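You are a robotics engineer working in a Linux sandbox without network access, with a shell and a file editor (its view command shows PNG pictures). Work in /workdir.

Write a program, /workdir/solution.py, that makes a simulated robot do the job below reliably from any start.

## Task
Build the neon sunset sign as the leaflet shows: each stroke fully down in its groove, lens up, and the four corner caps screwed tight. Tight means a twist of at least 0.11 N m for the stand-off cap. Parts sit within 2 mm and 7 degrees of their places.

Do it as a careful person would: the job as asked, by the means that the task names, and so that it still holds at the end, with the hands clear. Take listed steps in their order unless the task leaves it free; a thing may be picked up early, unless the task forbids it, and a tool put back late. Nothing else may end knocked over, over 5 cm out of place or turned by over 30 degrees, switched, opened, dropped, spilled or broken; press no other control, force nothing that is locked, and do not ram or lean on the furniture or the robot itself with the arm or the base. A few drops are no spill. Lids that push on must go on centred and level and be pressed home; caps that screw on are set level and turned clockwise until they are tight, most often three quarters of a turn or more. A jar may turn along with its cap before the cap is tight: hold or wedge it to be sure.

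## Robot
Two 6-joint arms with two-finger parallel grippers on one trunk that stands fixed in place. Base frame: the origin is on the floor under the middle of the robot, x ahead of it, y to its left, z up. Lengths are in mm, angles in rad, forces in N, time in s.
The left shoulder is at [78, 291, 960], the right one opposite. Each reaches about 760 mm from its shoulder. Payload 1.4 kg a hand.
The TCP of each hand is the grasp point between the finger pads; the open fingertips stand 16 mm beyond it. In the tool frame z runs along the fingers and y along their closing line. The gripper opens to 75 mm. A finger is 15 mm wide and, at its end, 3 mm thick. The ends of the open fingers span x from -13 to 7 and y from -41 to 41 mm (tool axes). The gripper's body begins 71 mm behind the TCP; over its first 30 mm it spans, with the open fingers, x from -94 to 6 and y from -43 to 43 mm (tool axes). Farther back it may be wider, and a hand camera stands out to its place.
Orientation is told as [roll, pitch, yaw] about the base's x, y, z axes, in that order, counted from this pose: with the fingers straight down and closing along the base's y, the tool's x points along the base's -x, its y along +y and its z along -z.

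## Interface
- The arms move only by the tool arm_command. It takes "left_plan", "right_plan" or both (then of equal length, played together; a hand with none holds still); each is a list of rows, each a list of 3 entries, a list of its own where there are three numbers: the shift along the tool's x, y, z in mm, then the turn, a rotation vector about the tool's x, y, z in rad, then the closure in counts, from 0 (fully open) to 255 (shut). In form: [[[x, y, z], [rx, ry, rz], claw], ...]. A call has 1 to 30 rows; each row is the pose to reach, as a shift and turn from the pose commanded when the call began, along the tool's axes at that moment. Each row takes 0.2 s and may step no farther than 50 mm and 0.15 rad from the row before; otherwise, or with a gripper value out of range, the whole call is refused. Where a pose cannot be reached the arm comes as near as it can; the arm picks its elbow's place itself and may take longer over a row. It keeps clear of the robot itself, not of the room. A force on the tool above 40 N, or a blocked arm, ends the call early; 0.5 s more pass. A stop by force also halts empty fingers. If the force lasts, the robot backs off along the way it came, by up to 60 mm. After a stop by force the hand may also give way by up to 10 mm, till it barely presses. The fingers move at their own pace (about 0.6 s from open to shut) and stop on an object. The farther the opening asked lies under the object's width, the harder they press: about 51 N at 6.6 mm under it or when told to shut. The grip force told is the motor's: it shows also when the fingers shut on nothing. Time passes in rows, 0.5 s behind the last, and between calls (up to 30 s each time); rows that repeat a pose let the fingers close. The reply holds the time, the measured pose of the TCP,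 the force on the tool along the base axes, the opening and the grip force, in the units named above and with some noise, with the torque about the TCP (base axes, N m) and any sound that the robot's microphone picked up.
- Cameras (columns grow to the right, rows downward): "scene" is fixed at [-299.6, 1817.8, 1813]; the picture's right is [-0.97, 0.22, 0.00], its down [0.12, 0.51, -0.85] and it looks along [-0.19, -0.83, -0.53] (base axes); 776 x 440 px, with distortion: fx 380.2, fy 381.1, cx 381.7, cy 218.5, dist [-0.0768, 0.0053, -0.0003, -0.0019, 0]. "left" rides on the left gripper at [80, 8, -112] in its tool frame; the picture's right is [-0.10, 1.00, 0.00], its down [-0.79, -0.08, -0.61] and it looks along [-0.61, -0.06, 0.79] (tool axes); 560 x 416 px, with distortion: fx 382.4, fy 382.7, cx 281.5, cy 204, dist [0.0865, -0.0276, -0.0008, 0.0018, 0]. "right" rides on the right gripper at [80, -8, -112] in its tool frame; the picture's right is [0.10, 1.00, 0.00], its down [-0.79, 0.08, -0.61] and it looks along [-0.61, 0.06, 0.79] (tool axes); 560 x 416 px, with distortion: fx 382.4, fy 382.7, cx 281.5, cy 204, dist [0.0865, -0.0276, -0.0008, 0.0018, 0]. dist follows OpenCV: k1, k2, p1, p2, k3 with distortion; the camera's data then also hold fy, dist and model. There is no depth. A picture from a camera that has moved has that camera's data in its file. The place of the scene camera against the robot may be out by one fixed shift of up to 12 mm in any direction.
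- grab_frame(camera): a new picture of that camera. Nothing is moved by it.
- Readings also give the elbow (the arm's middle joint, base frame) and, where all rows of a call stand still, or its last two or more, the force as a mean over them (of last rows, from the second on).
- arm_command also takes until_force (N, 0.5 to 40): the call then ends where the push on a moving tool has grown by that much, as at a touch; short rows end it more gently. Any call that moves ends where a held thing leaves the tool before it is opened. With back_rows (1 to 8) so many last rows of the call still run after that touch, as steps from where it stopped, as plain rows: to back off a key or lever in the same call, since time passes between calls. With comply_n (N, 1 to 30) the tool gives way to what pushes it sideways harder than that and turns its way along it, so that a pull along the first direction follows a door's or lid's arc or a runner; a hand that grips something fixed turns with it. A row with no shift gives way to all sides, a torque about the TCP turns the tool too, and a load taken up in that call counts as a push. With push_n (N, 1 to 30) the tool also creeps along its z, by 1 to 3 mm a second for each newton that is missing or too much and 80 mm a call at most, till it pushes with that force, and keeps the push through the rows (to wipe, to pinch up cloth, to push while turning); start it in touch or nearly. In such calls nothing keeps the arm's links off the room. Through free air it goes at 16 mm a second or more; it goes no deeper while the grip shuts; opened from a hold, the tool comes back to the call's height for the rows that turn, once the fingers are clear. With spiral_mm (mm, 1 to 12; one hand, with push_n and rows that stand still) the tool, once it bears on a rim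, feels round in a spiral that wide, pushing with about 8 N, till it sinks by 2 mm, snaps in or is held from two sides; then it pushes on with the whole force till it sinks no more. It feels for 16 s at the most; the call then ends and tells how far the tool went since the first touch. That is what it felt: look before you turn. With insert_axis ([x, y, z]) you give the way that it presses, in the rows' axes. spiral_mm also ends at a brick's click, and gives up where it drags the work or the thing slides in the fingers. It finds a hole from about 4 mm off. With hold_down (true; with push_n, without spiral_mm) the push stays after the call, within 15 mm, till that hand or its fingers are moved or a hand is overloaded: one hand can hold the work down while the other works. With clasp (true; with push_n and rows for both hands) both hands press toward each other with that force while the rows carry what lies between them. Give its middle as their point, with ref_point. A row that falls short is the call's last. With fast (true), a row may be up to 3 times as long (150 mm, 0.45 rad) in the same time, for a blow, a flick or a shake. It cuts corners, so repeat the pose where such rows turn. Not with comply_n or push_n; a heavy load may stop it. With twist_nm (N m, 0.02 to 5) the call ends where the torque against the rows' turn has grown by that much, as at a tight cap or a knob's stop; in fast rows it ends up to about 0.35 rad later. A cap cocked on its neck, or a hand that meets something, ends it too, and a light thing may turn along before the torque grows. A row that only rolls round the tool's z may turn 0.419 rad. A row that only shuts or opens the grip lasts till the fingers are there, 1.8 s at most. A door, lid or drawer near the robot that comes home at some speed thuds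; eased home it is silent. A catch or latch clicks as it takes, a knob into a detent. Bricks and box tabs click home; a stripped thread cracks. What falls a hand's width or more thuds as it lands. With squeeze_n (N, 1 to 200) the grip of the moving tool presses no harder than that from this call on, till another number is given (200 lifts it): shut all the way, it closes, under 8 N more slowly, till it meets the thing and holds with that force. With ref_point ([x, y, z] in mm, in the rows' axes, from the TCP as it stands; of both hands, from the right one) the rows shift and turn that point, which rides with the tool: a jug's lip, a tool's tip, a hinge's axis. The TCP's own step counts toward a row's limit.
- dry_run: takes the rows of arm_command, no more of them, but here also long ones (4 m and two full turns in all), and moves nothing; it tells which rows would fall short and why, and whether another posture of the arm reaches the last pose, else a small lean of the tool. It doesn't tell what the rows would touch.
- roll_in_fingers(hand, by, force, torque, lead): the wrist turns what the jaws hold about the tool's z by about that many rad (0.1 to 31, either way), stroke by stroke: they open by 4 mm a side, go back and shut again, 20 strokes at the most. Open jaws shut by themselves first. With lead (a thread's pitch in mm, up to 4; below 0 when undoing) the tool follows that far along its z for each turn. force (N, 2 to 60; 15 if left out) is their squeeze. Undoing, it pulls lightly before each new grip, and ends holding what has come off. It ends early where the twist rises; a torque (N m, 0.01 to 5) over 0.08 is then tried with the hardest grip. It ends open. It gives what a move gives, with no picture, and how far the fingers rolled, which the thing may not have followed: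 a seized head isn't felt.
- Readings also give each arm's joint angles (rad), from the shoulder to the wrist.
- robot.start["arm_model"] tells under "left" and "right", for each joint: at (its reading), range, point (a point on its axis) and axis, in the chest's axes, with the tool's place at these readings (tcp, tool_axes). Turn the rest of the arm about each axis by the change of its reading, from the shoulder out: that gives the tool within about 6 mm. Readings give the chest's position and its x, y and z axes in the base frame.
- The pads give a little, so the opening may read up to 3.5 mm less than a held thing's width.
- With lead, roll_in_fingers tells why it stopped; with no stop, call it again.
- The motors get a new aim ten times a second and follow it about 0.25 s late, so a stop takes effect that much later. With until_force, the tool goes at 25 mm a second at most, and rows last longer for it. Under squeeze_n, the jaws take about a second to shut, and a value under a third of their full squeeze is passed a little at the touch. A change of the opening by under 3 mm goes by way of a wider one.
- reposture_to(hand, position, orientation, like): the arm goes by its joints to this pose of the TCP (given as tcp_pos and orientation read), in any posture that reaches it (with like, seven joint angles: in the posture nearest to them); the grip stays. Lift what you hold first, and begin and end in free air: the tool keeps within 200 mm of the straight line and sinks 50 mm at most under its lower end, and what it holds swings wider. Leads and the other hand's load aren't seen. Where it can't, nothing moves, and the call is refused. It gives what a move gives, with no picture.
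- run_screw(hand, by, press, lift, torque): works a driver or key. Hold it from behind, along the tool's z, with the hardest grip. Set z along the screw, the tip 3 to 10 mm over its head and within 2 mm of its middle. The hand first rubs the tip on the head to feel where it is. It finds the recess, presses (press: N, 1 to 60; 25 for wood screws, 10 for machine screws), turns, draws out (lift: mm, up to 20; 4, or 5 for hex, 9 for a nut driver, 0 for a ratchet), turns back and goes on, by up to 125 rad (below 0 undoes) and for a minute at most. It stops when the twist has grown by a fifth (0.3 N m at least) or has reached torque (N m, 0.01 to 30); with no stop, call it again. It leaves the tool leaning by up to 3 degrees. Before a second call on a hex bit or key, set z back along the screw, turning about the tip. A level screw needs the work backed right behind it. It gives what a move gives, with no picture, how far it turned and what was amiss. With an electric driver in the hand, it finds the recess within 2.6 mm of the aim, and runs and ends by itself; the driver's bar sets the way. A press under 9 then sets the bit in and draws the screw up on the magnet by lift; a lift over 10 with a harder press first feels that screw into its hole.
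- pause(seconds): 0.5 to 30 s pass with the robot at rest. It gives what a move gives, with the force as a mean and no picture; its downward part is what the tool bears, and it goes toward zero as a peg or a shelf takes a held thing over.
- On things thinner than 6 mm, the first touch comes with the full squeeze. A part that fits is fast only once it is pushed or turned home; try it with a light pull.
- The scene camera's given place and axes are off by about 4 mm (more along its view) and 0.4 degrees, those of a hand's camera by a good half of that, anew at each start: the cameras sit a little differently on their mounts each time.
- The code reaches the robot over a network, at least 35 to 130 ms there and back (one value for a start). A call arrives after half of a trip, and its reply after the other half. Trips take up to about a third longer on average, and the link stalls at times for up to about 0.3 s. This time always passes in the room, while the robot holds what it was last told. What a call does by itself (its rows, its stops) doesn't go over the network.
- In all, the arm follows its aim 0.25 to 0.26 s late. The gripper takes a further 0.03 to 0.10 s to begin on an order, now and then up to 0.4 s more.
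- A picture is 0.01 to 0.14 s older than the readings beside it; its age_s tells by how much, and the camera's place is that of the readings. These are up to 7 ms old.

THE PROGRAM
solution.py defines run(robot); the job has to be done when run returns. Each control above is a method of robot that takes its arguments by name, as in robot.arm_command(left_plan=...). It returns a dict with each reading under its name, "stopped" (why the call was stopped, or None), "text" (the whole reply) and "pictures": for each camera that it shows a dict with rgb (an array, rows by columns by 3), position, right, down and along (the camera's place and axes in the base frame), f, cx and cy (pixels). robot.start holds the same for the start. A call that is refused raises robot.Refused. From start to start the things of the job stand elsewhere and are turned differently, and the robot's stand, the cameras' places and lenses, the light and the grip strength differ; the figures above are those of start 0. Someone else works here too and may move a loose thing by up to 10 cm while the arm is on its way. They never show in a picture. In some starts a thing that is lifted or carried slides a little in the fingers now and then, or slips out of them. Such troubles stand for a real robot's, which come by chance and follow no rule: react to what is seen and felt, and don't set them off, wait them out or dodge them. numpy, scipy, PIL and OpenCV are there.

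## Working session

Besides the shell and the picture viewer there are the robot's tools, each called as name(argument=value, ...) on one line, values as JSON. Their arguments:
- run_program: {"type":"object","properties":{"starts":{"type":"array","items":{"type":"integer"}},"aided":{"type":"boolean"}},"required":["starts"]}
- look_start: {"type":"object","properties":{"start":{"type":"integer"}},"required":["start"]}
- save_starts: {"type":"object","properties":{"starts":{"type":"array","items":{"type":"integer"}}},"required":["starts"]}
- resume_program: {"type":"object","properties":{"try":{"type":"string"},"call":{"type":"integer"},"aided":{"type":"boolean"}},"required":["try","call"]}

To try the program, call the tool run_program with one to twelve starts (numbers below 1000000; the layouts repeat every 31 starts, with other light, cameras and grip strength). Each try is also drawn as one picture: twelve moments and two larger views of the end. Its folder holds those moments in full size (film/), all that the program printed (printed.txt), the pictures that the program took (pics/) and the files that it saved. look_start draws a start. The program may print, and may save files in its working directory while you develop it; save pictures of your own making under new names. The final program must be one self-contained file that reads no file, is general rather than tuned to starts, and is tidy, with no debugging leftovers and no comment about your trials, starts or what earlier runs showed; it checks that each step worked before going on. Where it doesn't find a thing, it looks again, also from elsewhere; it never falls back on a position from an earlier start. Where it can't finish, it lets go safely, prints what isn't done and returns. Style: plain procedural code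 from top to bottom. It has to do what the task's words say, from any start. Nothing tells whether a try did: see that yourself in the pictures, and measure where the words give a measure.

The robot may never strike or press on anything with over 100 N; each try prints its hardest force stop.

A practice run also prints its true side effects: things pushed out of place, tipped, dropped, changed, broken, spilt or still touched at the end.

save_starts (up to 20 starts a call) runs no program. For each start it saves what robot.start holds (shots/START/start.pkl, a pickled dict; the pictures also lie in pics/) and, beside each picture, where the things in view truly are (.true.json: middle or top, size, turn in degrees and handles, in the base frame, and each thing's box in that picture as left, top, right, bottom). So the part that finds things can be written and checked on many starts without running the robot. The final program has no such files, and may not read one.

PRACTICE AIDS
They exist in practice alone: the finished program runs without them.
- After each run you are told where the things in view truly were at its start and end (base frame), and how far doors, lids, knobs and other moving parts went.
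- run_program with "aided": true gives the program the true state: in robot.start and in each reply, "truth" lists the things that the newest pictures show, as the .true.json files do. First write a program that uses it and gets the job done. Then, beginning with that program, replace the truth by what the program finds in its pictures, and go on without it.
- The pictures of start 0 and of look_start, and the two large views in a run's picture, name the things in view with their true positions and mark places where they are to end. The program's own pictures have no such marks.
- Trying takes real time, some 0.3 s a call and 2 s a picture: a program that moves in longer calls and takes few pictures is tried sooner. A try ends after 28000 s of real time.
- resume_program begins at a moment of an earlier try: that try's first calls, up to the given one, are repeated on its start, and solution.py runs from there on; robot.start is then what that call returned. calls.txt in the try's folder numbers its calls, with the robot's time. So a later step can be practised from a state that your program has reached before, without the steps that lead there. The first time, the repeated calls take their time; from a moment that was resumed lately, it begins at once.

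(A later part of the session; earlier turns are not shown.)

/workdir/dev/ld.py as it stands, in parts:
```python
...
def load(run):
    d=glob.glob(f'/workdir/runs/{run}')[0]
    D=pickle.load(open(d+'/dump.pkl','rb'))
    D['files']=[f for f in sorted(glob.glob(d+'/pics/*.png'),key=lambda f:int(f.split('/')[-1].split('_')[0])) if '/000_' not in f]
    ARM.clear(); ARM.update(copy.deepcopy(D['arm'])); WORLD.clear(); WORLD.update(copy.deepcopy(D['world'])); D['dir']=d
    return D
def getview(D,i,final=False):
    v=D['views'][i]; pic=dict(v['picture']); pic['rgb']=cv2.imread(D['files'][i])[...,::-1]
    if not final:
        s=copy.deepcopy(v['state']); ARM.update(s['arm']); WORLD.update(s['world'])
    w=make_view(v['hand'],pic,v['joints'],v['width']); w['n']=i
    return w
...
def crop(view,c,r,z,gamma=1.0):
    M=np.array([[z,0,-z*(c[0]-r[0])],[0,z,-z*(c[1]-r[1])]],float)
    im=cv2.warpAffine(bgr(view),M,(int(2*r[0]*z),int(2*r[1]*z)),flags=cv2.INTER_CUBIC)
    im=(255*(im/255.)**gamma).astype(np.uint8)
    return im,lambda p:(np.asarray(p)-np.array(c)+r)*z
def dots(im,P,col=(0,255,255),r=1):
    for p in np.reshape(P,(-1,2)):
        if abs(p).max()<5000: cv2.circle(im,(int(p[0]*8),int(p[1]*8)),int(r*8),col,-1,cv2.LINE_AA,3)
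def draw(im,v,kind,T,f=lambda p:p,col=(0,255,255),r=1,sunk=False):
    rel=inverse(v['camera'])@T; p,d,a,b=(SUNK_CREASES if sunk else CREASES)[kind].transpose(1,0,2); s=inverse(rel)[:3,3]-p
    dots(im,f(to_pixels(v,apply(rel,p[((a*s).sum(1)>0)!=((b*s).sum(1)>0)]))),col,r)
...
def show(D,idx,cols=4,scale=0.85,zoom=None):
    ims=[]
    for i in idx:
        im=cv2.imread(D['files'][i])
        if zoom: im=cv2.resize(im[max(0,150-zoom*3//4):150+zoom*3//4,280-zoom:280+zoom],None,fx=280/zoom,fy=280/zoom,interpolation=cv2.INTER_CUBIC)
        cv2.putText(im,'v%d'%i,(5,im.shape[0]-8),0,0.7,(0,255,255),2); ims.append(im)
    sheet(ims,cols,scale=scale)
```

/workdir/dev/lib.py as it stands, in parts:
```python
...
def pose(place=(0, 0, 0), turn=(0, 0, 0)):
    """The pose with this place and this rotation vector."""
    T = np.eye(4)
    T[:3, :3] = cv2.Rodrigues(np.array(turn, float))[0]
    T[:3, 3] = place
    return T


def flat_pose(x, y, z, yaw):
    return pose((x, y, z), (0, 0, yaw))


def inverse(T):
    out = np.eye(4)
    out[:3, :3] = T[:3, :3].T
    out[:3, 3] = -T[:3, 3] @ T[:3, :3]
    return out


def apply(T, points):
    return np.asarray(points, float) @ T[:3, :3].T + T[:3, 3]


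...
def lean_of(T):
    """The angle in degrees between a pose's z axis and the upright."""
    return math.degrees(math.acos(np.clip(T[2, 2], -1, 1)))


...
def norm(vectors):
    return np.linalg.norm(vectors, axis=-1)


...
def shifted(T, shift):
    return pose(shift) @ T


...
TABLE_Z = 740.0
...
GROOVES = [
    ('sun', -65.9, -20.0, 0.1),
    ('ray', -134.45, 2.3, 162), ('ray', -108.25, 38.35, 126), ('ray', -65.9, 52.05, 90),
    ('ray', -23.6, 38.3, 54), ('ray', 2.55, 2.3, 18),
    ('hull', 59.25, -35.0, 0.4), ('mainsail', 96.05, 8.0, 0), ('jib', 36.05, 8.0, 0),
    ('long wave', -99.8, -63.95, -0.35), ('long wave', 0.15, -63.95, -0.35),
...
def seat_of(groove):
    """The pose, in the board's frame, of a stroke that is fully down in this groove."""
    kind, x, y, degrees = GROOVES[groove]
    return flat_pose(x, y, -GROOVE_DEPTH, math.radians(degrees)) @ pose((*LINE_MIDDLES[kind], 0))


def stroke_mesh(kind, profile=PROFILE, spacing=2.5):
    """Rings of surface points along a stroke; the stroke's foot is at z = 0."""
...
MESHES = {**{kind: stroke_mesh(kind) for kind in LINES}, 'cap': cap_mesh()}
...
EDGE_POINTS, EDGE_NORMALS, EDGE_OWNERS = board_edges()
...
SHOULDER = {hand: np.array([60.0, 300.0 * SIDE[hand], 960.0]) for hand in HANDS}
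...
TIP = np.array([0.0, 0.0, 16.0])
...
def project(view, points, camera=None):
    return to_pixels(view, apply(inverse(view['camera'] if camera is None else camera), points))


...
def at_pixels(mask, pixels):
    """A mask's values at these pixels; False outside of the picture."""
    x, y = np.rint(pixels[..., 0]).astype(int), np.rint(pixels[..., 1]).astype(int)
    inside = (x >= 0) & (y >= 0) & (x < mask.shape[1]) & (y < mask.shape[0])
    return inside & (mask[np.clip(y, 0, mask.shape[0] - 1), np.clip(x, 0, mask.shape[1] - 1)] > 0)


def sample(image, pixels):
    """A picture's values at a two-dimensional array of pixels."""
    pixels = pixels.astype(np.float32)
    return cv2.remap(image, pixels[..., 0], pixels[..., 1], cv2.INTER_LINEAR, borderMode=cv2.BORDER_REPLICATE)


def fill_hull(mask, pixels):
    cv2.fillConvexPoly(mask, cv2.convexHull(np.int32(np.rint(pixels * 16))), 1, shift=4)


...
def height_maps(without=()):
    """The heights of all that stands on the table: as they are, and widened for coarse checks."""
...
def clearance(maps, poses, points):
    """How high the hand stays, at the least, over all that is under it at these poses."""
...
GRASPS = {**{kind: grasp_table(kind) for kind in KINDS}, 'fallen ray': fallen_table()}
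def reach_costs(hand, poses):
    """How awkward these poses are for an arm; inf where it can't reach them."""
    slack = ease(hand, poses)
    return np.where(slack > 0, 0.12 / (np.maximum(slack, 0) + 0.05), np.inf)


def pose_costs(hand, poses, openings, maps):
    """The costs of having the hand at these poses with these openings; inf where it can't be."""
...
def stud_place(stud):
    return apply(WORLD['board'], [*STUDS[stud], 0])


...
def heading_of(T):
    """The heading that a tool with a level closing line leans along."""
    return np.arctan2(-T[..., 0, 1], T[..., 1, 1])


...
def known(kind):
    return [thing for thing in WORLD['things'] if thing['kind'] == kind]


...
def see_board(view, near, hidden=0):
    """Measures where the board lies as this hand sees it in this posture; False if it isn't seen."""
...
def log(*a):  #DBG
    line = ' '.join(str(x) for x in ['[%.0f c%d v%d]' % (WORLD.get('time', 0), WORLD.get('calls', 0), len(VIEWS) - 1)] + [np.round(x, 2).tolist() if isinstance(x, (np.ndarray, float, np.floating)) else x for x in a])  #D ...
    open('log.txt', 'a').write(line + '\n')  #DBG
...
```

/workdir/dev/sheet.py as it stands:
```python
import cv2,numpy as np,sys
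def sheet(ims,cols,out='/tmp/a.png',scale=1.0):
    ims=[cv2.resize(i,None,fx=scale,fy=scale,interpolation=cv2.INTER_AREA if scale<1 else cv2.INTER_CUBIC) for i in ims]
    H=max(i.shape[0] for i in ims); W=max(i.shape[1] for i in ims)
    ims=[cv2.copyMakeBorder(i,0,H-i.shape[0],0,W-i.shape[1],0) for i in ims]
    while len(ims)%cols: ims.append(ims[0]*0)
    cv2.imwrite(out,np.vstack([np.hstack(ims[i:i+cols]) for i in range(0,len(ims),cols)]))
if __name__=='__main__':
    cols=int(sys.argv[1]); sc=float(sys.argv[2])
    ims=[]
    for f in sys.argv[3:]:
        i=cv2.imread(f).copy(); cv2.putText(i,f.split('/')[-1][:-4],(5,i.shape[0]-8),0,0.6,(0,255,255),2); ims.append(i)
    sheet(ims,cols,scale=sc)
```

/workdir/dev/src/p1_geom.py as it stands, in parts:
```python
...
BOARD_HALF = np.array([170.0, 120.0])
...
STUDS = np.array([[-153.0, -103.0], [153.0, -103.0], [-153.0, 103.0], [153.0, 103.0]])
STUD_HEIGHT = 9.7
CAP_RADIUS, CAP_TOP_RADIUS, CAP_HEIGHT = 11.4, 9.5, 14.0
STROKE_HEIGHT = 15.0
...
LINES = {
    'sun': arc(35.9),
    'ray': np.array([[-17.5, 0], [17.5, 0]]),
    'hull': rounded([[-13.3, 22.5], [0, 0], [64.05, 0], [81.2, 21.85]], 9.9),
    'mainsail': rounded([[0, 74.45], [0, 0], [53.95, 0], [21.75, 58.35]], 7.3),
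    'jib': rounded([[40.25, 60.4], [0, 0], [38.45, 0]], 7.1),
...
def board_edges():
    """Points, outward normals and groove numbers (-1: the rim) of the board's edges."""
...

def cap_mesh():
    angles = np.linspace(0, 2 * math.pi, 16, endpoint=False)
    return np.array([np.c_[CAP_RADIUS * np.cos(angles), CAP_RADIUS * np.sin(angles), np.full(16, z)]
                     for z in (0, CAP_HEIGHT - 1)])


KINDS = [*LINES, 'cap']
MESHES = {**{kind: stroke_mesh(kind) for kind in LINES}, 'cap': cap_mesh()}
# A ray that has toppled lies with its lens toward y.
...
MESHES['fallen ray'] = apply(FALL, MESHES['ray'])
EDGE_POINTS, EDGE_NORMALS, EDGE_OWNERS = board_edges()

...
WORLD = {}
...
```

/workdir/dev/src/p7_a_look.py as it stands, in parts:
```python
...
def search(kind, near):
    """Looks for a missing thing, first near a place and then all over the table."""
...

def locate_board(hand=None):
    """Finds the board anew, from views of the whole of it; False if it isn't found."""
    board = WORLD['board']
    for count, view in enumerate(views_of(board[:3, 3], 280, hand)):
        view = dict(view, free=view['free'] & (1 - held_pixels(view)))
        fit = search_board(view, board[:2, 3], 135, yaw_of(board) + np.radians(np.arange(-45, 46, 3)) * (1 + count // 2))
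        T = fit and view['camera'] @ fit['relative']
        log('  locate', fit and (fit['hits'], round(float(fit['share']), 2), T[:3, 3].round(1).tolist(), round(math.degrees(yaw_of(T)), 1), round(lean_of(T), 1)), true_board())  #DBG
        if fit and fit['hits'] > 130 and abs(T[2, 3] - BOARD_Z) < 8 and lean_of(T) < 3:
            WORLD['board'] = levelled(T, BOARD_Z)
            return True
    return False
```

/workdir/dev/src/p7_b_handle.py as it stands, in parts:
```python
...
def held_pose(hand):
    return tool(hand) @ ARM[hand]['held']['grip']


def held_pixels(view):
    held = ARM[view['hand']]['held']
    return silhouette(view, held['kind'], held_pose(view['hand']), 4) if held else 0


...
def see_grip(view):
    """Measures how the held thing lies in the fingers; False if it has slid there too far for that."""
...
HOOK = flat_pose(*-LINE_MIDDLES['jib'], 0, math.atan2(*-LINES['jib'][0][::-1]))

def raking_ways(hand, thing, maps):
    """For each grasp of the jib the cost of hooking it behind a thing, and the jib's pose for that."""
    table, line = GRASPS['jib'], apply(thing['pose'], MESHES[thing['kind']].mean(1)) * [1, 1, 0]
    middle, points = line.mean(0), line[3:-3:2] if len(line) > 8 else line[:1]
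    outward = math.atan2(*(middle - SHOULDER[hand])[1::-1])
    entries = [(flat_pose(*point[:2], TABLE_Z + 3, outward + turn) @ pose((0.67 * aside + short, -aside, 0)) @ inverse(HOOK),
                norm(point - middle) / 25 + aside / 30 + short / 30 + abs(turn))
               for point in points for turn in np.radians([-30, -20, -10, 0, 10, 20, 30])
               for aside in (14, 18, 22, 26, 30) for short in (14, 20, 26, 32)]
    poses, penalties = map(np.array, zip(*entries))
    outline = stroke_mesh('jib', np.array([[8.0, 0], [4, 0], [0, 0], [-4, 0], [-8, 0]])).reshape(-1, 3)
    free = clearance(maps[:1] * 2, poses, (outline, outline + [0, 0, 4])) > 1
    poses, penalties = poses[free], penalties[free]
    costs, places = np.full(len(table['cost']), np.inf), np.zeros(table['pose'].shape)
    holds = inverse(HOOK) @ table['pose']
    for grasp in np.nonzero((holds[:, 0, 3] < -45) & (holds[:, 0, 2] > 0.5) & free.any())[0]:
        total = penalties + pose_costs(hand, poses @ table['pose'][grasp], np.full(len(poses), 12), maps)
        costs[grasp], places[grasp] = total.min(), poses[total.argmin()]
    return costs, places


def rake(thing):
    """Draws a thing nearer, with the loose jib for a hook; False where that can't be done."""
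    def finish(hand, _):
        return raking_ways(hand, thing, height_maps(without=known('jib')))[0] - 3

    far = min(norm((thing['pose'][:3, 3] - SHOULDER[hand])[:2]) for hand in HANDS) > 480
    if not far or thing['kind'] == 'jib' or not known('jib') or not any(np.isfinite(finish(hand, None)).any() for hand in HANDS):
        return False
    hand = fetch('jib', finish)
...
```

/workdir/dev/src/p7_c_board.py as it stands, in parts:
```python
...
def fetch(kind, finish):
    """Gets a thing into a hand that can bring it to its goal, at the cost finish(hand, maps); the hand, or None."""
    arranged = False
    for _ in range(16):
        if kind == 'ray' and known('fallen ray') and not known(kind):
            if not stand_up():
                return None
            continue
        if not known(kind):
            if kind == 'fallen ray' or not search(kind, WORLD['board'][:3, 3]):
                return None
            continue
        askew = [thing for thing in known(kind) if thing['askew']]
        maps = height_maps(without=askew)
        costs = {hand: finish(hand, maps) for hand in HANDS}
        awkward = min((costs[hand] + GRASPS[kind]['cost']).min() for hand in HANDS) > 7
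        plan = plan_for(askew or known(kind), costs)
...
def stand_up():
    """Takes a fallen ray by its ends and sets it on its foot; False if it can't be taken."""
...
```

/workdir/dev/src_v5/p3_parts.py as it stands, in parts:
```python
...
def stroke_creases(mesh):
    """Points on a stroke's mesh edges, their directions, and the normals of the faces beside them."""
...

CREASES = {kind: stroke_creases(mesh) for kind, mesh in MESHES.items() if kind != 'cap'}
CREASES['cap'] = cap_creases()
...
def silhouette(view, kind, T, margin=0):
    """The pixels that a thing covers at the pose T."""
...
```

```bash
cd /workdir/dev; cat > t.py <<'E'
from ld import *
D=load('020_start17')
show(D,[90,91,92,130,131,132],3,0.8,zoom=200)
E
python t.py; grep -n "RAKE" -A14 ../runs/020_start17/log.txt | cut -c1-170 | sed -n '31,50p';  grep -n "RAKE" -A16 ../runs/020_start23/log.txt | cut -c1-170 | grep -E "RAKE|take_in|settle"
```

```text
426-[744 c459 v136]   refit jib [-0.34, 2.9, 0.23] 0.31 84 0.92 0.35
297:[518 c310 v88] RAKE long wave [732.38, -436.04] [717.45, -483.11, 743.0]
301-[524 c312 v89]   settle [-2.87, -1.47, -26.86] [-0.16, -0.43, -0.35]
302-[526 c313 v89]   settle [0.0, -0.14, -2.71] [-0.0, 0.5, 0.0]
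303-[527 c314 v89]   settle [0.75, -0.85, 2.58] [-0.04, 0.39, 0.0]
304-[529 c315 v89]   settle [0.74, -0.55, 2.08] [-0.04, 0.39, 0.0]
309-[550 c328 v93]   take_in long wave [('long wave', [711.0, -420.0, 740.0], 0.69), ('long wave', [711.0, -420.0, 740.0], 0.69)]
312-[556 c331 v94]   settle [-5.24, -5.9, -26.47] [-0.05, 0.39, -0.45]
313-[558 c332 v94]   settle [1.98, 0.28, 0.23] [-0.14, -0.19, 0.36]
```

View /tmp/a.png

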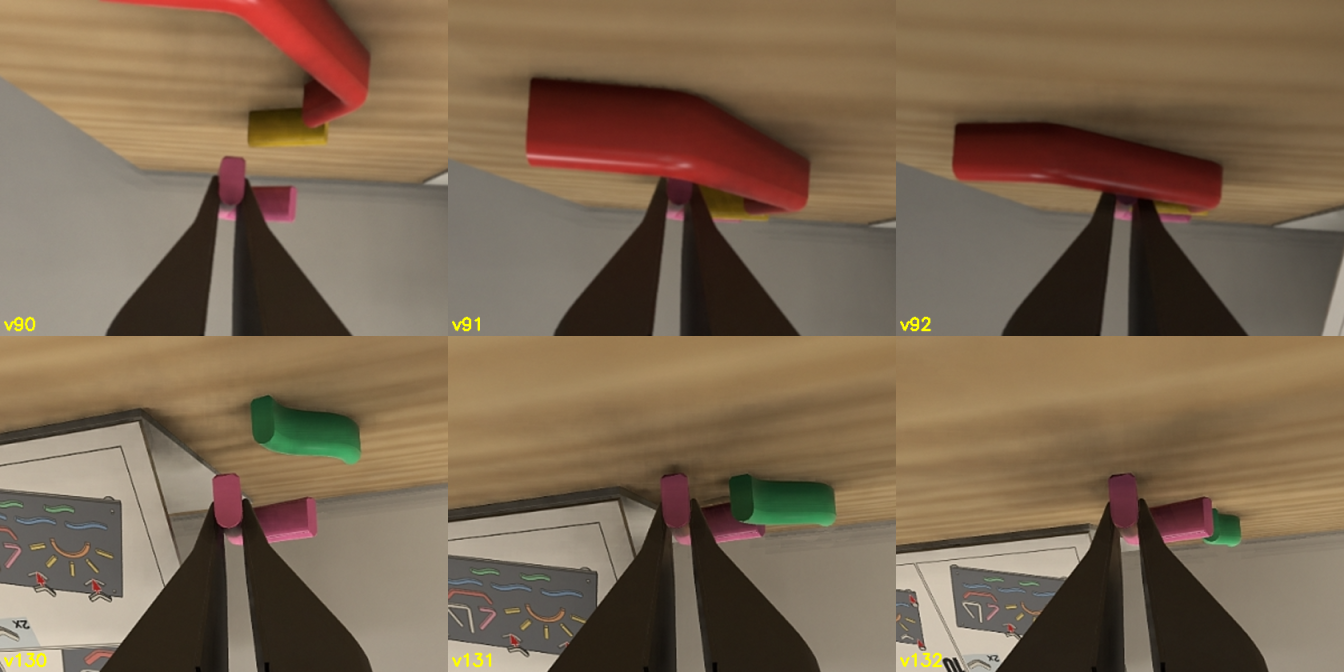

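```bash
cd /workdir/dev; python - <<'E'
import re
p='src/p7_b_handle.py'; s=open(p).read()
a=s.index('def raking_ways'); b=s.index('def rake(thing)')
s=s[:a]+'''def raking_ways(hand, thing, maps):
    """For each grasp of the jib the cost of hooking it behind a thing, and the jib's pose for that."""
    table, line = GRASPS['jib'], apply(thing['pose'], MESHES[thing['kind']].mean(1)) * [1, 1, 0]
    middle, points = line.mean(0), line[2:-2:max(2, len(line) // 8)] if len(line) > 8 else line[:1]
    outward = math.atan2(*(middle - SHOULDER[hand])[1::-1])
    # With the hook raised a little the hand leans more, and so reaches farther.
    hooks, awkward = map(np.array, zip(*[
        (pose((0, 0, max(3, 1.5 + 72 * lean)), (0, 0, outward + turn))
         @ pose((0.67 * aside + short, -aside, 0), (0, -lean, 0)) @ inverse(HOOK),
         aside / 30 + abs(short - 18) / 20 + abs(turn) + 25 * lean)
        for turn in np.radians(range(-30, 31, 10)) for aside in range(14, 31, 4)
        for short in (12, 15, 18, 23, 30) for lean in (0, 0.035, 0.07)]))
    poses = np.concatenate([shifted(hooks, point + [0, 0, TABLE_Z]) for point in points])
    penalties = np.concatenate([awkward + norm(point - middle) / 15 for point in points])
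    outline = stroke_mesh('jib', np.array([[8.0, 0], [4, 0], [0, 0], [-4, 0], [-8, 0]])).reshape(-1, 3)
    free = clearance(maps[:1] * 2, poses, (outline, outline[:1] + [0, 0, 4])) > 1
    poses, penalties = poses[free], penalties[free]
    costs, places = np.full(len(table['cost']), np.inf), np.zeros(table['pose'].shape)
    holds = inverse(HOOK) @ table['pose']
    for grasp in np.nonzero(((holds @ [*TIP, 1])[:, 0] < -50) & (holds[:, 0, 2] > 0.5) & free.any())[0]:
        best = np.argsort(penalties + reach_costs(hand, poses @ table['pose'][grasp]))[:600]
        total = penalties[best] + pose_costs(hand, poses[best] @ table['pose'][grasp], np.full(len(best), 12), maps)
        costs[grasp], places[grasp] = total.min(), poses[best[total.argmin()]]
    return costs, places


'''+s[b:]
open(p,'w').write(s)
p='src/p7_c_board.py'; s=open(p).read()
s=s.replace('''    arranged = False
    for _ in range(16):
        if kind == 'ray' and known('fallen ray') and not known(kind):
            if not stand_up():
                return None
            continue
''','''    arranged, righting = False, kind == 'ray'
    for _ in range(16):
        if righting and known('fallen ray'):
            righting = stand_up()
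            continue
''')
open(p,'w').write(s)
E
./mk.sh; cat > t.py <<'E'
from ld import *
import time
D=load('020_start19'); v=getview(D,113)
th=known('ray')[0]
def tr(name,m):
    t=time.time(); c,p=raking_ways('right',th,m); g=c.argmin(); T=p[g]@GRASPS['jib']['pose'][g]
    print(name,np.isfinite(c).sum(),c.min().round(2),apply(T,TIP).round(),round(180-lean_of(T)),round(math.degrees(heading_of(T))),(p[g]@HOOK)[:3,3].round(1),round(time.time()-t,1))
for r in (0,8,14,20):
  for yaw in (138,100,50,10):
    th['pose']=flat_pose(786+r,-209,740,math.radians(yaw))
    tr((r,yaw),height_maps(without=known('jib')))
ims=[]
for run,i,stud in (('020_start8',187,3),('020_start8',193,3),('020_start23',167,3),('020_start19',192,0)):
    D=load(run); v=getview(D,i); see_grip(v); see_board(v,stud_place(stud),held_pixels(v))
    c=project(v,stud_place(stud)+[0,0,12]); im,f=crop(v,c,(55,55),4,0.7)
    a=np.linspace(0,6.28,20); ring=np.c_[2.5*np.cos(a),2.5*np.sin(a),0*a]
    for z in (0,9.7): dots(im,f(project(v,stud_place(stud)+ring+[0,0,z])),r=1)
    draw(im,v,'cap',held_pose(v['hand']),f,(0,0,255)); ims.append(im)
sheet(ims,4,scale=0.75)
E
python t.py
```

```text
(0, 138) 1 3.05 [ 762. -239.  751.] 52 7 [ 826.1 -231.1  744. ] 0.1
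(0, 100) 3 2.47 [ 754. -236.  752.] 50 -3 [ 818.7 -239.   743. ] 0.1
(0, 50) 6 2.31 [ 751. -239.  752.] 50 -3 [ 815.9 -241.7  743. ] 0.1
(0, 10) 2 3.27 [ 752. -232.  751.] 52 -13 [ 815.2 -247.   744. ] 0.1
(8, 138) 0 inf [0. 0. 0.] 90 0 [0. 0. 0.] 0.1
(8, 100) 1 3.25 [ 760. -235.  751.] 52 -3 [ 825.3 -237.9  744. ] 0.1
(8, 50) 5 3.11 [ 752. -246.  752.] 50 -3 [ 817.  -249.6  743. ] 0.1
(8, 10) 1 4.47 [ 754. -235.  751.] 52 -13 [ 817.7 -249.9  744. ] 0.1
(14, 138) 0 inf [0. 0. 0.] 90 0 [0. 0. 0.] 0.1
(14, 100) 0 inf [0. 0. 0.] 90 0 [0. 0. 0.] 0.1
(14, 50) 3 3.83 [ 762. -242.  751.] 52 -3 [ 826.5 -245.8  744. ] 0.1
(14, 10) 0 inf [0. 0. 0.] 90 0 [0. 0. 0.] 0.1
(20, 138) 0 inf [0. 0. 0.] 90 0 [0. 0. 0.] 0.1
(20, 100) 0 inf [0. 0. 0.] 90 0 [0. 0. 0.] 0.1
(20, 50) 1 4.71 [ 764. -246.  751.] 52 -3 [ 828.9 -249.7  744. ] 0.1
(20, 10) 0 inf [0. 0. 0.] 90 0 [0. 0. 0.] 0.1
  grip ([0.4, 0.0, 0.0], 0.23, 1.21) ([1.3, 0.0, 0.1], 0.87, 0.45)
  shown 0.82 0.6 
  board [2.2, 0.93, -1.19] [-0.12, 0.13, -0.1] 62 0.6
  grip ([0.3, -0.0, 0.0], 0.71, 0.7) ([0.6, -0.0, 0.1], 0.79, 0.59)
  shown 0.77 0.6 
  board [0.17, 0.08, -1.53] [-0.17, 0.13, 0.16] 65 0.71
  grip ([0.4, 0.0, 0.0], 0.61, 0.72) ([0.8, 0.1, 0.1], 0.85, 0.47)
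  shown 0.81 0.66 
  board [-0.63, 4.96, -0.82] [-0.09, 0.05, 0.34] 43 0.67
  grip None ([2.1, 0.0, 0.1], 0.8, 0.53)
  shown 0.71 0.5 
  board [1.08, 0.0, -0.55] [0.02, 0.12, 0.12] 64 0.78
```

View /tmp/a.png

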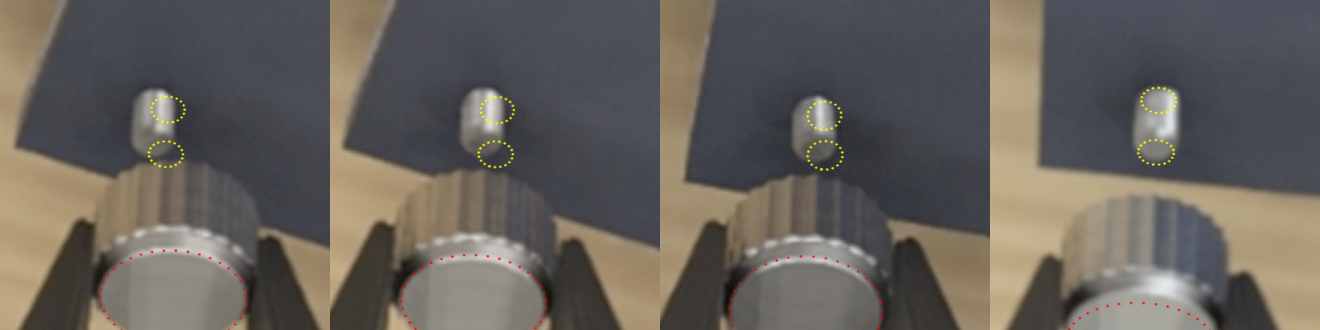

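```bash
cd /workdir/dev; for s in 8 17 19 23; do echo == $s; grep -E "STUD|C near|C tap|C final" ../runs/020_start$s/log.txt | sed -E 's/^\[[0-9]+ c[0-9]+ v([0-9]+)\] +//' | awk '{printf "%s%s", $0, (/C near/?" -> ":"\n")}' | sed 's/C near //; s/C tap //' | head -34; done | cut -c1-90
```

```text
== 8
STUD 2
0.0 0.0 [-1.91, 0.55, 11.45] -> [-2.79, 1.18, 4.92]
C final [-2.48, 2.02, 4.54]
STUD 3
0.0 0.0 [-3.48, -0.05, 10.9] -> [11.52, -1.31, 4.52]
C final [16.95, -2.29, 1.07]
0.0 0.0 [-0.96, -0.45, 11.96] -> [10.91, 1.23, 7.91]
0.0 0.0 [4.42, 0.88, 10.81] -> [3.05, -0.21, 10.84]
0.0 0.0 [-2.53, 0.16, 11.22] -> [3.96, 1.01, 10.8]
0.0 0.0 [-3.0, -0.45, 13.47] -> [7.26, 0.76, 11.02]
0.0 0.0 [0.44, 0.35, 12.49] -> [4.99, -0.09, 10.69]
0.0 0.0 [0.78, -1.04, 11.58] -> [6.25, 1.31, 10.86]
0.0 0.0 [-1.98, 0.15, 12.15] -> [8.8, 0.65, 11.07]
0.0 0.0 [0.58, -0.35, 12.02] -> [6.95, 0.89, 10.61]
0.0 0.0 [-0.73, -0.46, 12.23] -> [-0.14, 8.32, 7.4]
0.0 0.0 [-0.49, 0.4, 13.25] -> [5.78, 0.62, 11.63]
0.0 0.0 [3.84, 0.74, 11.53] -> [5.74, 1.18, 11.29]
0.0 0.0 [-3.97, 0.35, 11.66] -> [4.4, -0.03, 11.32]
0.0 0.0 [0.64, 0.35, 12.14] -> [5.4, 0.81, 12.05]
0.0 0.0 [-0.88, 0.0, 12.25] -> [6.1, 2.19, 11.32]
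0.0 0.0 [2.7, 0.73, 12.03] -> [3.2, -1.49, 11.39]
0.0 0.0 [-2.92, -2.5, 12.94] -> [3.13, 1.53, 11.52]
0.0 0.0 [-0.03, 2.01, 12.75] -> [6.59, -1.07, 11.26]
0.0 0.0 [0.39, -2.49, 12.44] -> [7.21, 4.49, 8.16]
0.0 0.0 [-1.67, 0.61, 12.04] -> [9.96, 1.44, 7.04]
C final [12.16, 0.68, 1.57]
0.0 0.0 [-0.32, -0.37, 12.19] -> [3.36, -0.94, 11.06]
0.0 0.0 [2.19, -0.24, 11.31] -> [5.89, 2.22, 11.42]
0.0 0.0 [1.26, 1.66, 11.69] -> [4.06, 0.84, 11.45]
0.0 0.0 [-1.99, -0.58, 11.36] -> [4.48, -1.07, 11.48]
0.0 0.0 [-2.51, -2.22, 11.87] -> [6.55, 0.67, 11.59]
0.0 0.0 [0.02, -0.45, 13.43] -> [8.14, 3.93, 8.46]
0.0 0.0 [4.75, 3.25, 12.06] -> [-0.91, -0.71, 11.19]
0.5 0.5 [-4.55, -0.68, 12.74] -> [8.1, 2.91, 10.91]
== 17
STUD 0
0.0 0.0 [-1.6, 0.09, 11.59] -> [-1.47, -0.31, 5.34]
C final [-1.53, -0.09, 5.05]
STUD 1
0.0 0.0 [-0.47, 1.13, 10.93] -> [-0.42, 0.4, 3.54]
C final [-0.2, 0.67, 3.6]
STUD 2
0.0 0.0 [-1.12, -0.57, 12.59] -> [-1.09, 1.77, 4.02]
C final [-3.01, 1.01, 3.68]
STUD 3
0.0 0.0 [-0.0, 0.2, 13.8] -> [1.19, 0.44, 3.44]
C final [1.5, 0.78, 2.94]
== 19
STUD 0
0.0 0.0 [-2.33, -0.49, 11.91] -> [-2.78, -0.19, 7.72]
0.0 0.0 [-2.42, -0.39, 8.62] -> [-2.3, -0.09, 8.42]
0.5 0.0 [-2.31, 0.01, 8.91] -> [-2.03, -1.32, 8.02]
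0.5 0.0 [-1.59, -0.43, 9.01] -> [-1.32, -0.35, 8.71]
1.0 0.0 [-0.5, 0.06, 12.28] -> [-0.56, 0.5, 8.7]
1.0 -0.5 [0.38, -0.25, 12.18] -> [0.63, -1.03, 8.78]
1.0 1.0 [1.43, 0.16, 12.55] -> [0.81, 1.68, 8.76]
2.0 0.0 [1.85, 0.15, 13.04] -> [12.36, 1.36, 14.18]
2.0 0.0 [9.23, 2.21, 17.51] -> [9.69, 2.42, 13.31]
0.0 0.0 [-3.23, 0.29, 11.37] -> [-2.84, 0.17, 6.89]
C final [-3.21, -0.19, 5.87]
STUD 1
0.0 0.0 [-0.98, -0.62, 11.52] -> [-1.95, 1.82, 4.34]
C final [-1.67, 1.98, 4.23]
STUD 2
0.0 0.0 [-1.28, 0.78, 12.35] -> [-1.94, -0.63, 8.94]
0.5 0.0 [-2.05, -0.61, 9.64] -> [-0.55, -0.62, 6.32]
C final [0.24, -0.36, 4.39]
STUD 3
0.0 0.0 [-0.89, 1.42, 12.76] -> [0.36, -0.28, 4.81]
C final [0.48, 0.23, 4.43]
== 23
STUD 2
0.0 0.0 [-1.68, 0.89, 10.83] -> [6.65, -1.25, 9.51]
0.0 0.0 [1.27, 1.87, 10.62] -> [-1.46, 1.22, 5.48]
C final [-1.17, 2.6, 4.55]
STUD 3
0.0 0.0 [0.27, -1.17, 12.04] -> [-0.03, -0.31, 10.45]
0.5 1.0 [0.76, -0.52, 11.44] -> [1.28, -0.92, 11.33]
0.0 1.5 [0.18, 1.04, 11.43] -> [1.65, 1.46, 11.03]
-1.0 1.0 [-1.32, 0.87, 11.64] -> [0.64, 0.17, 10.84]
-1.5 0.5 [-3.41, 0.62, 11.75] -> [0.06, -0.19, 10.85]
-1.5 1.0 [-0.95, 0.59, 12.35] -> [6.6, 3.47, 11.44]
-1.5 1.0 [-1.07, 2.72, 14.44] -> [4.03, 1.15, 11.14]
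-1.5 1.0 [-2.5, 0.7, 12.05] -> [3.74, 0.01, 10.64]
-1.5 1.0 [-0.69, 0.89, 13.04] -> [0.45, 0.07, 11.64]
0.0 0.0 [-1.55, 1.2, 12.6] -> [-0.63, 0.44, 11.2]
1.0 -0.5 [2.65, -0.16, 12.78] -> [4.42, -0.0, 10.79]
1.0 -0.5 [1.88, -0.55, 11.6] -> [4.28, -1.18, 10.69]
1.0 -0.5 [-0.81, -0.22, 12.4] -> [1.49, -2.63, 11.3]
1.0 0.0 [1.21, -1.61, 11.39] -> [1.55, -1.2, 11.0]
1.0 1.0 [0.94, -0.36, 13.19] -> [3.59, 0.4, 10.79]
1.0 1.0 [1.74, 0.28, 11.79] -> [1.35, 3.83, 11.58]
-1.0 -1.0 [-1.18, 2.0, 11.69] -> [3.23, -1.89, 10.92]
-1.0 -1.0 [-2.24, -0.76, 12.72] -> [-2.28, -1.85, 7.03]
C final [-2.52, -0.92, 6.14]
STUD 0
0.0 0.0 [-0.31, -0.13, 12.0] -> [-1.59, -0.35, 4.93]
C final [-1.34, -0.23, 3.79]
STUD 1
0.0 0.0 [-2.02, 0.02, 10.39] -> [-3.6, -2.02, 7.52]
0.0 0.0 [-0.6, -1.3, 11.1] -> [0.71, 0.69, 7.5]
-0.5 -0.5 [0.08, -0.18, 12.69] -> [3.01, -0.45, 7.7]
-0.5 -0.5 [0.23, -0.78, 12.99] -> [-0.33, -0.18, 5.51]
C final [0.65, 0.15, 2.82]
```

```bash
cd /workdir/dev; python - <<'E'
p='src/p1_geom.py'; s=open(p).read()
s=s.replace("STUD_HEIGHT = 9.7\n","STUD_RADIUS, STUD_HEIGHT = 3.0, 9.7\n")
s=s.replace('''def cap_mesh():
    angles = np.linspace(0, 2 * math.pi, 16, endpoint=False)
    return np.array([np.c_[CAP_RADIUS * np.cos(angles), CAP_RADIUS * np.sin(angles), np.full(16, z)]
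                     for z in (0, CAP_HEIGHT - 1)])
''','''def round_mesh(radius, height):
    angles = np.linspace(0, 2 * math.pi, 16, endpoint=False)
    return np.array([np.c_[radius * np.cos(angles), radius * np.sin(angles), np.full(16, z)] for z in (0, height)])
''').replace("'cap': cap_mesh()}","'cap': round_mesh(CAP_RADIUS, CAP_HEIGHT - 1)}")
s=s.replace("EDGE_POINTS, EDGE_NORMALS, EDGE_OWNERS = board_edges()","MESHES['stud'] = round_mesh(STUD_RADIUS, STUD_HEIGHT - 0.5)\nEDGE_POINTS, EDGE_NORMALS, EDGE_OWNERS = board_edges()")
open(p,'w').write(s)
p='src/p3_parts.py'; s=open(p).read()
s=s.replace("CREASES = {kind: stroke_creases(mesh) for kind, mesh in MESHES.items() if kind != 'cap'}","CREASES = {kind: stroke_creases(MESHES[kind]) for kind in [*LINES, 'fallen ray']}")
open(p,'w').write(s)
p='src/p7_a_look.py'; s=open(p).read()
s=s.replace('''def locate_board(hand=None):''','''def see_stud(view, stud):
    """Shifts the board's place so that a bare stud is where it shows, bright on the dark board."""
    T, run = WORLD['board'] @ pose((*STUDS[stud], 0)), np.arange(-24, 25) / 4
    body, about = (silhouette(view, 'stud', T, margin) for margin in (0, 4))
    ground = np.zeros(body.shape, np.uint8)
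    fill_hull(ground, project(view, apply(WORLD['board'], np.c_[(BOARD_HALF - 4) * np.sign(STUDS), np.zeros(4)])))
    ground &= view['free'] & (1 - held_pixels(view))
    shifts = np.dstack([*np.meshgrid(run, run), np.zeros((len(run),) * 2)]).reshape(-1, 3)
    middle = apply(T, (0, 0, STUD_HEIGHT / 2))
    moves = project(view, middle + shifts) - project(view, middle)
    pixels, inside = np.argwhere(about)[:, ::-1], body[about > 0] > 0
    dark = at_pixels(ground, pixels)
    if dark.sum() < 50:
        return
    shade = view['smooth'][..., :2].sum(2)
    bright = np.float32(ground * (np.clip(5 * (shade / np.median(shade[about & ground > 0][~inside[dark]]) - 1.1), 0, 1) - 0.5))
    scores = sample(bright, pixels + moves[:, None]) @ (2.0 * inside - 1) / (0.5 * len(pixels))
    log('  stud', stud, shifts[scores.argmax()] @ WORLD['board'][:3, :3], scores.max())  #DBG
    if scores.max() > 0.45:
        WORLD['board'] = shifted(WORLD['board'], shifts[scores.argmax()])


def locate_board(hand=None):''')
open(p,'w').write(s)
E
./mk.sh; cat > t.py <<'E'
from ld import *
ims=[]
lg=lib.log
for run in ('020_start8','020_start17','020_start19','020_start23'):
    D=load(run); L=open(D['dir']+'/log.txt').read().split('\n'); stud=None; seen=set()
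    for l in L:
        if 'STUD' in l: stud=int(l.split()[-1])
        if 'C near' in l:
            i=int(re.search(r' v(\d+)\]',l).group(1))
            if i in seen: continue
            seen.add(i); lib.log=lambda *a:None
            v=getview(D,i); see_grip(v); see_board(v,stud_place(stud),held_pixels(v)); lib.log=lg; print(run,i,end=''); see_stud(v,stud)
            c=project(v,stud_place(stud)+[0,0,8]); im,f=crop(v,c,(30,30),3,0.7)
            a=np.linspace(0,6.28,16); ring=np.c_[3*np.cos(a),3*np.sin(a),0*a]
            for z in (0,9.2): dots(im,f(project(v,stud_place(stud)+ring+[0,0,z])),r=0.8)
            ims.append(im)
sheet(ims,8,scale=1)
E
python t.py
```

```text
020_start8 177  stud 2 [-0.24, -0.5, -0.0] 0.79
020_start8 187  stud 3 [2.27, -0.7, -0.01] 0.69
020_start8 188  stud 3 [2.27, -0.7, -0.01] 0.71
020_start8 193  stud 3 [2.77, -0.95, -0.01] 0.76
020_start8 194  stud 3 [2.52, -0.7, -0.01] 0.86
020_start8 199  stud 3 [3.03, -1.43, -0.01] 0.8
020_start8 200  stud 3 [2.52, -0.69, -0.0] 0.87
020_start8 205  stud 3 [3.05, -1.67, -0.01] 0.77
020_start8 206  stud 3 [3.04, -1.42, -0.01] 0.76
020_start8 222  stud 0 [-0.49, -0.26, 0.0] 0.28
020_start8 232  stud 1 [0.53, -0.98, 0.0] 0.31
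020_start17 211  stud 0 [-0.47, 1.01, -0.0] 0.83
020_start17 223  stud 1 [0.5, -0.01, -0.0] 0.51
020_start17 235  stud 2 [1.01, 0.22, -0.0] 0.74
020_start17 245  stud 3 [0.49, -0.27, 0.0] 0.36
020_start19 192  stud 0 [0.0, 0.0, 0.0] 0.73
020_start19 193  stud 0 [0.02, 0.5, -0.0] 0.73
020_start19 203  stud 1 [1.0, -0.04, 0.0] 0.66
020_start19 215  stud 2 [-0.19, 1.01, -0.0] 0.51
020_start19 225020_start23 152  stud 2 [0.04, -0.75, -0.0] 0.77
020_start23 167  stud 3 [2.03, -0.94, -0.0] 0.74
020_start23 168  stud 3 [2.04, -1.19, -0.0] 0.69
020_start23 185  stud 0 [-1.25, -0.05, -0.0] 0.34
020_start23 195  stud 1 [1.54, -0.94, 0.0] 0.16
```

View /tmp/a.png

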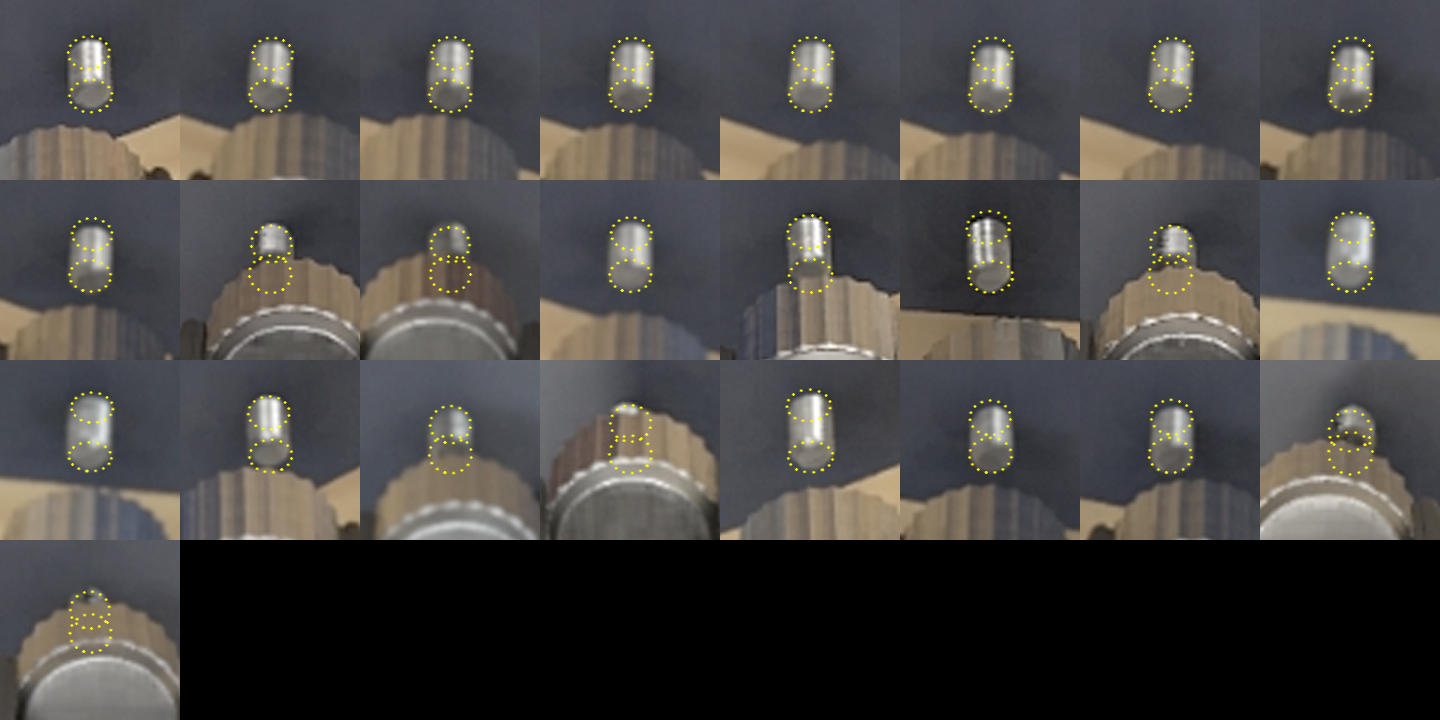

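```bash
cd /workdir/dev; cat > t.py <<'E'
from ld import *
ims=[]
for run,i in (('020_start8',188),('020_start23',167)):
    D=load(run); v=getview(D,i); see_grip(v); see_board(v,stud_place(3),held_pixels(v))
    im,f=crop(v,(280,140),(280,140),1.3,0.8)
    for g in WORLD['filled']: draw(im,v,GROOVES[g][0],WORLD['board']@seat_of(g),f,(0,0,255),sunk=True)
    see_stud(v,3)
    for g in WORLD['filled']: draw(im,v,GROOVES[g][0],WORLD['board']@seat_of(g),f,(0,255,255),sunk=True)
    dots(im,f(project(v,apply(WORLD['board'],np.c_[EDGE_POINTS[EDGE_OWNERS<0],np.zeros(160)]))),(0,255,0),1.5)
    ims.append(im)
sheet(ims,2,scale=1)
E
python t.py
```

```text
  grip ([0.4, -0.0, 0.0], 0.57, 0.83) ([1.0, 0.0, 0.1], 0.7, 0.67)
  shown 0.77 0.6 
  board [-0.46, 2.27, -1.32] [-0.17, 0.15, 0.08] 62 0.72
  stud 3 [2.27, -0.7, -0.01] 0.71
  grip ([0.4, 0.0, 0.0], 0.61, 0.72) ([0.8, 0.1, 0.1], 0.85, 0.47)
  shown 0.81 0.66 
  board [-0.63, 4.96, -0.82] [-0.09, 0.05, 0.34] 43 0.67
  stud 3 [2.03, -0.94, -0.0] 0.74
```

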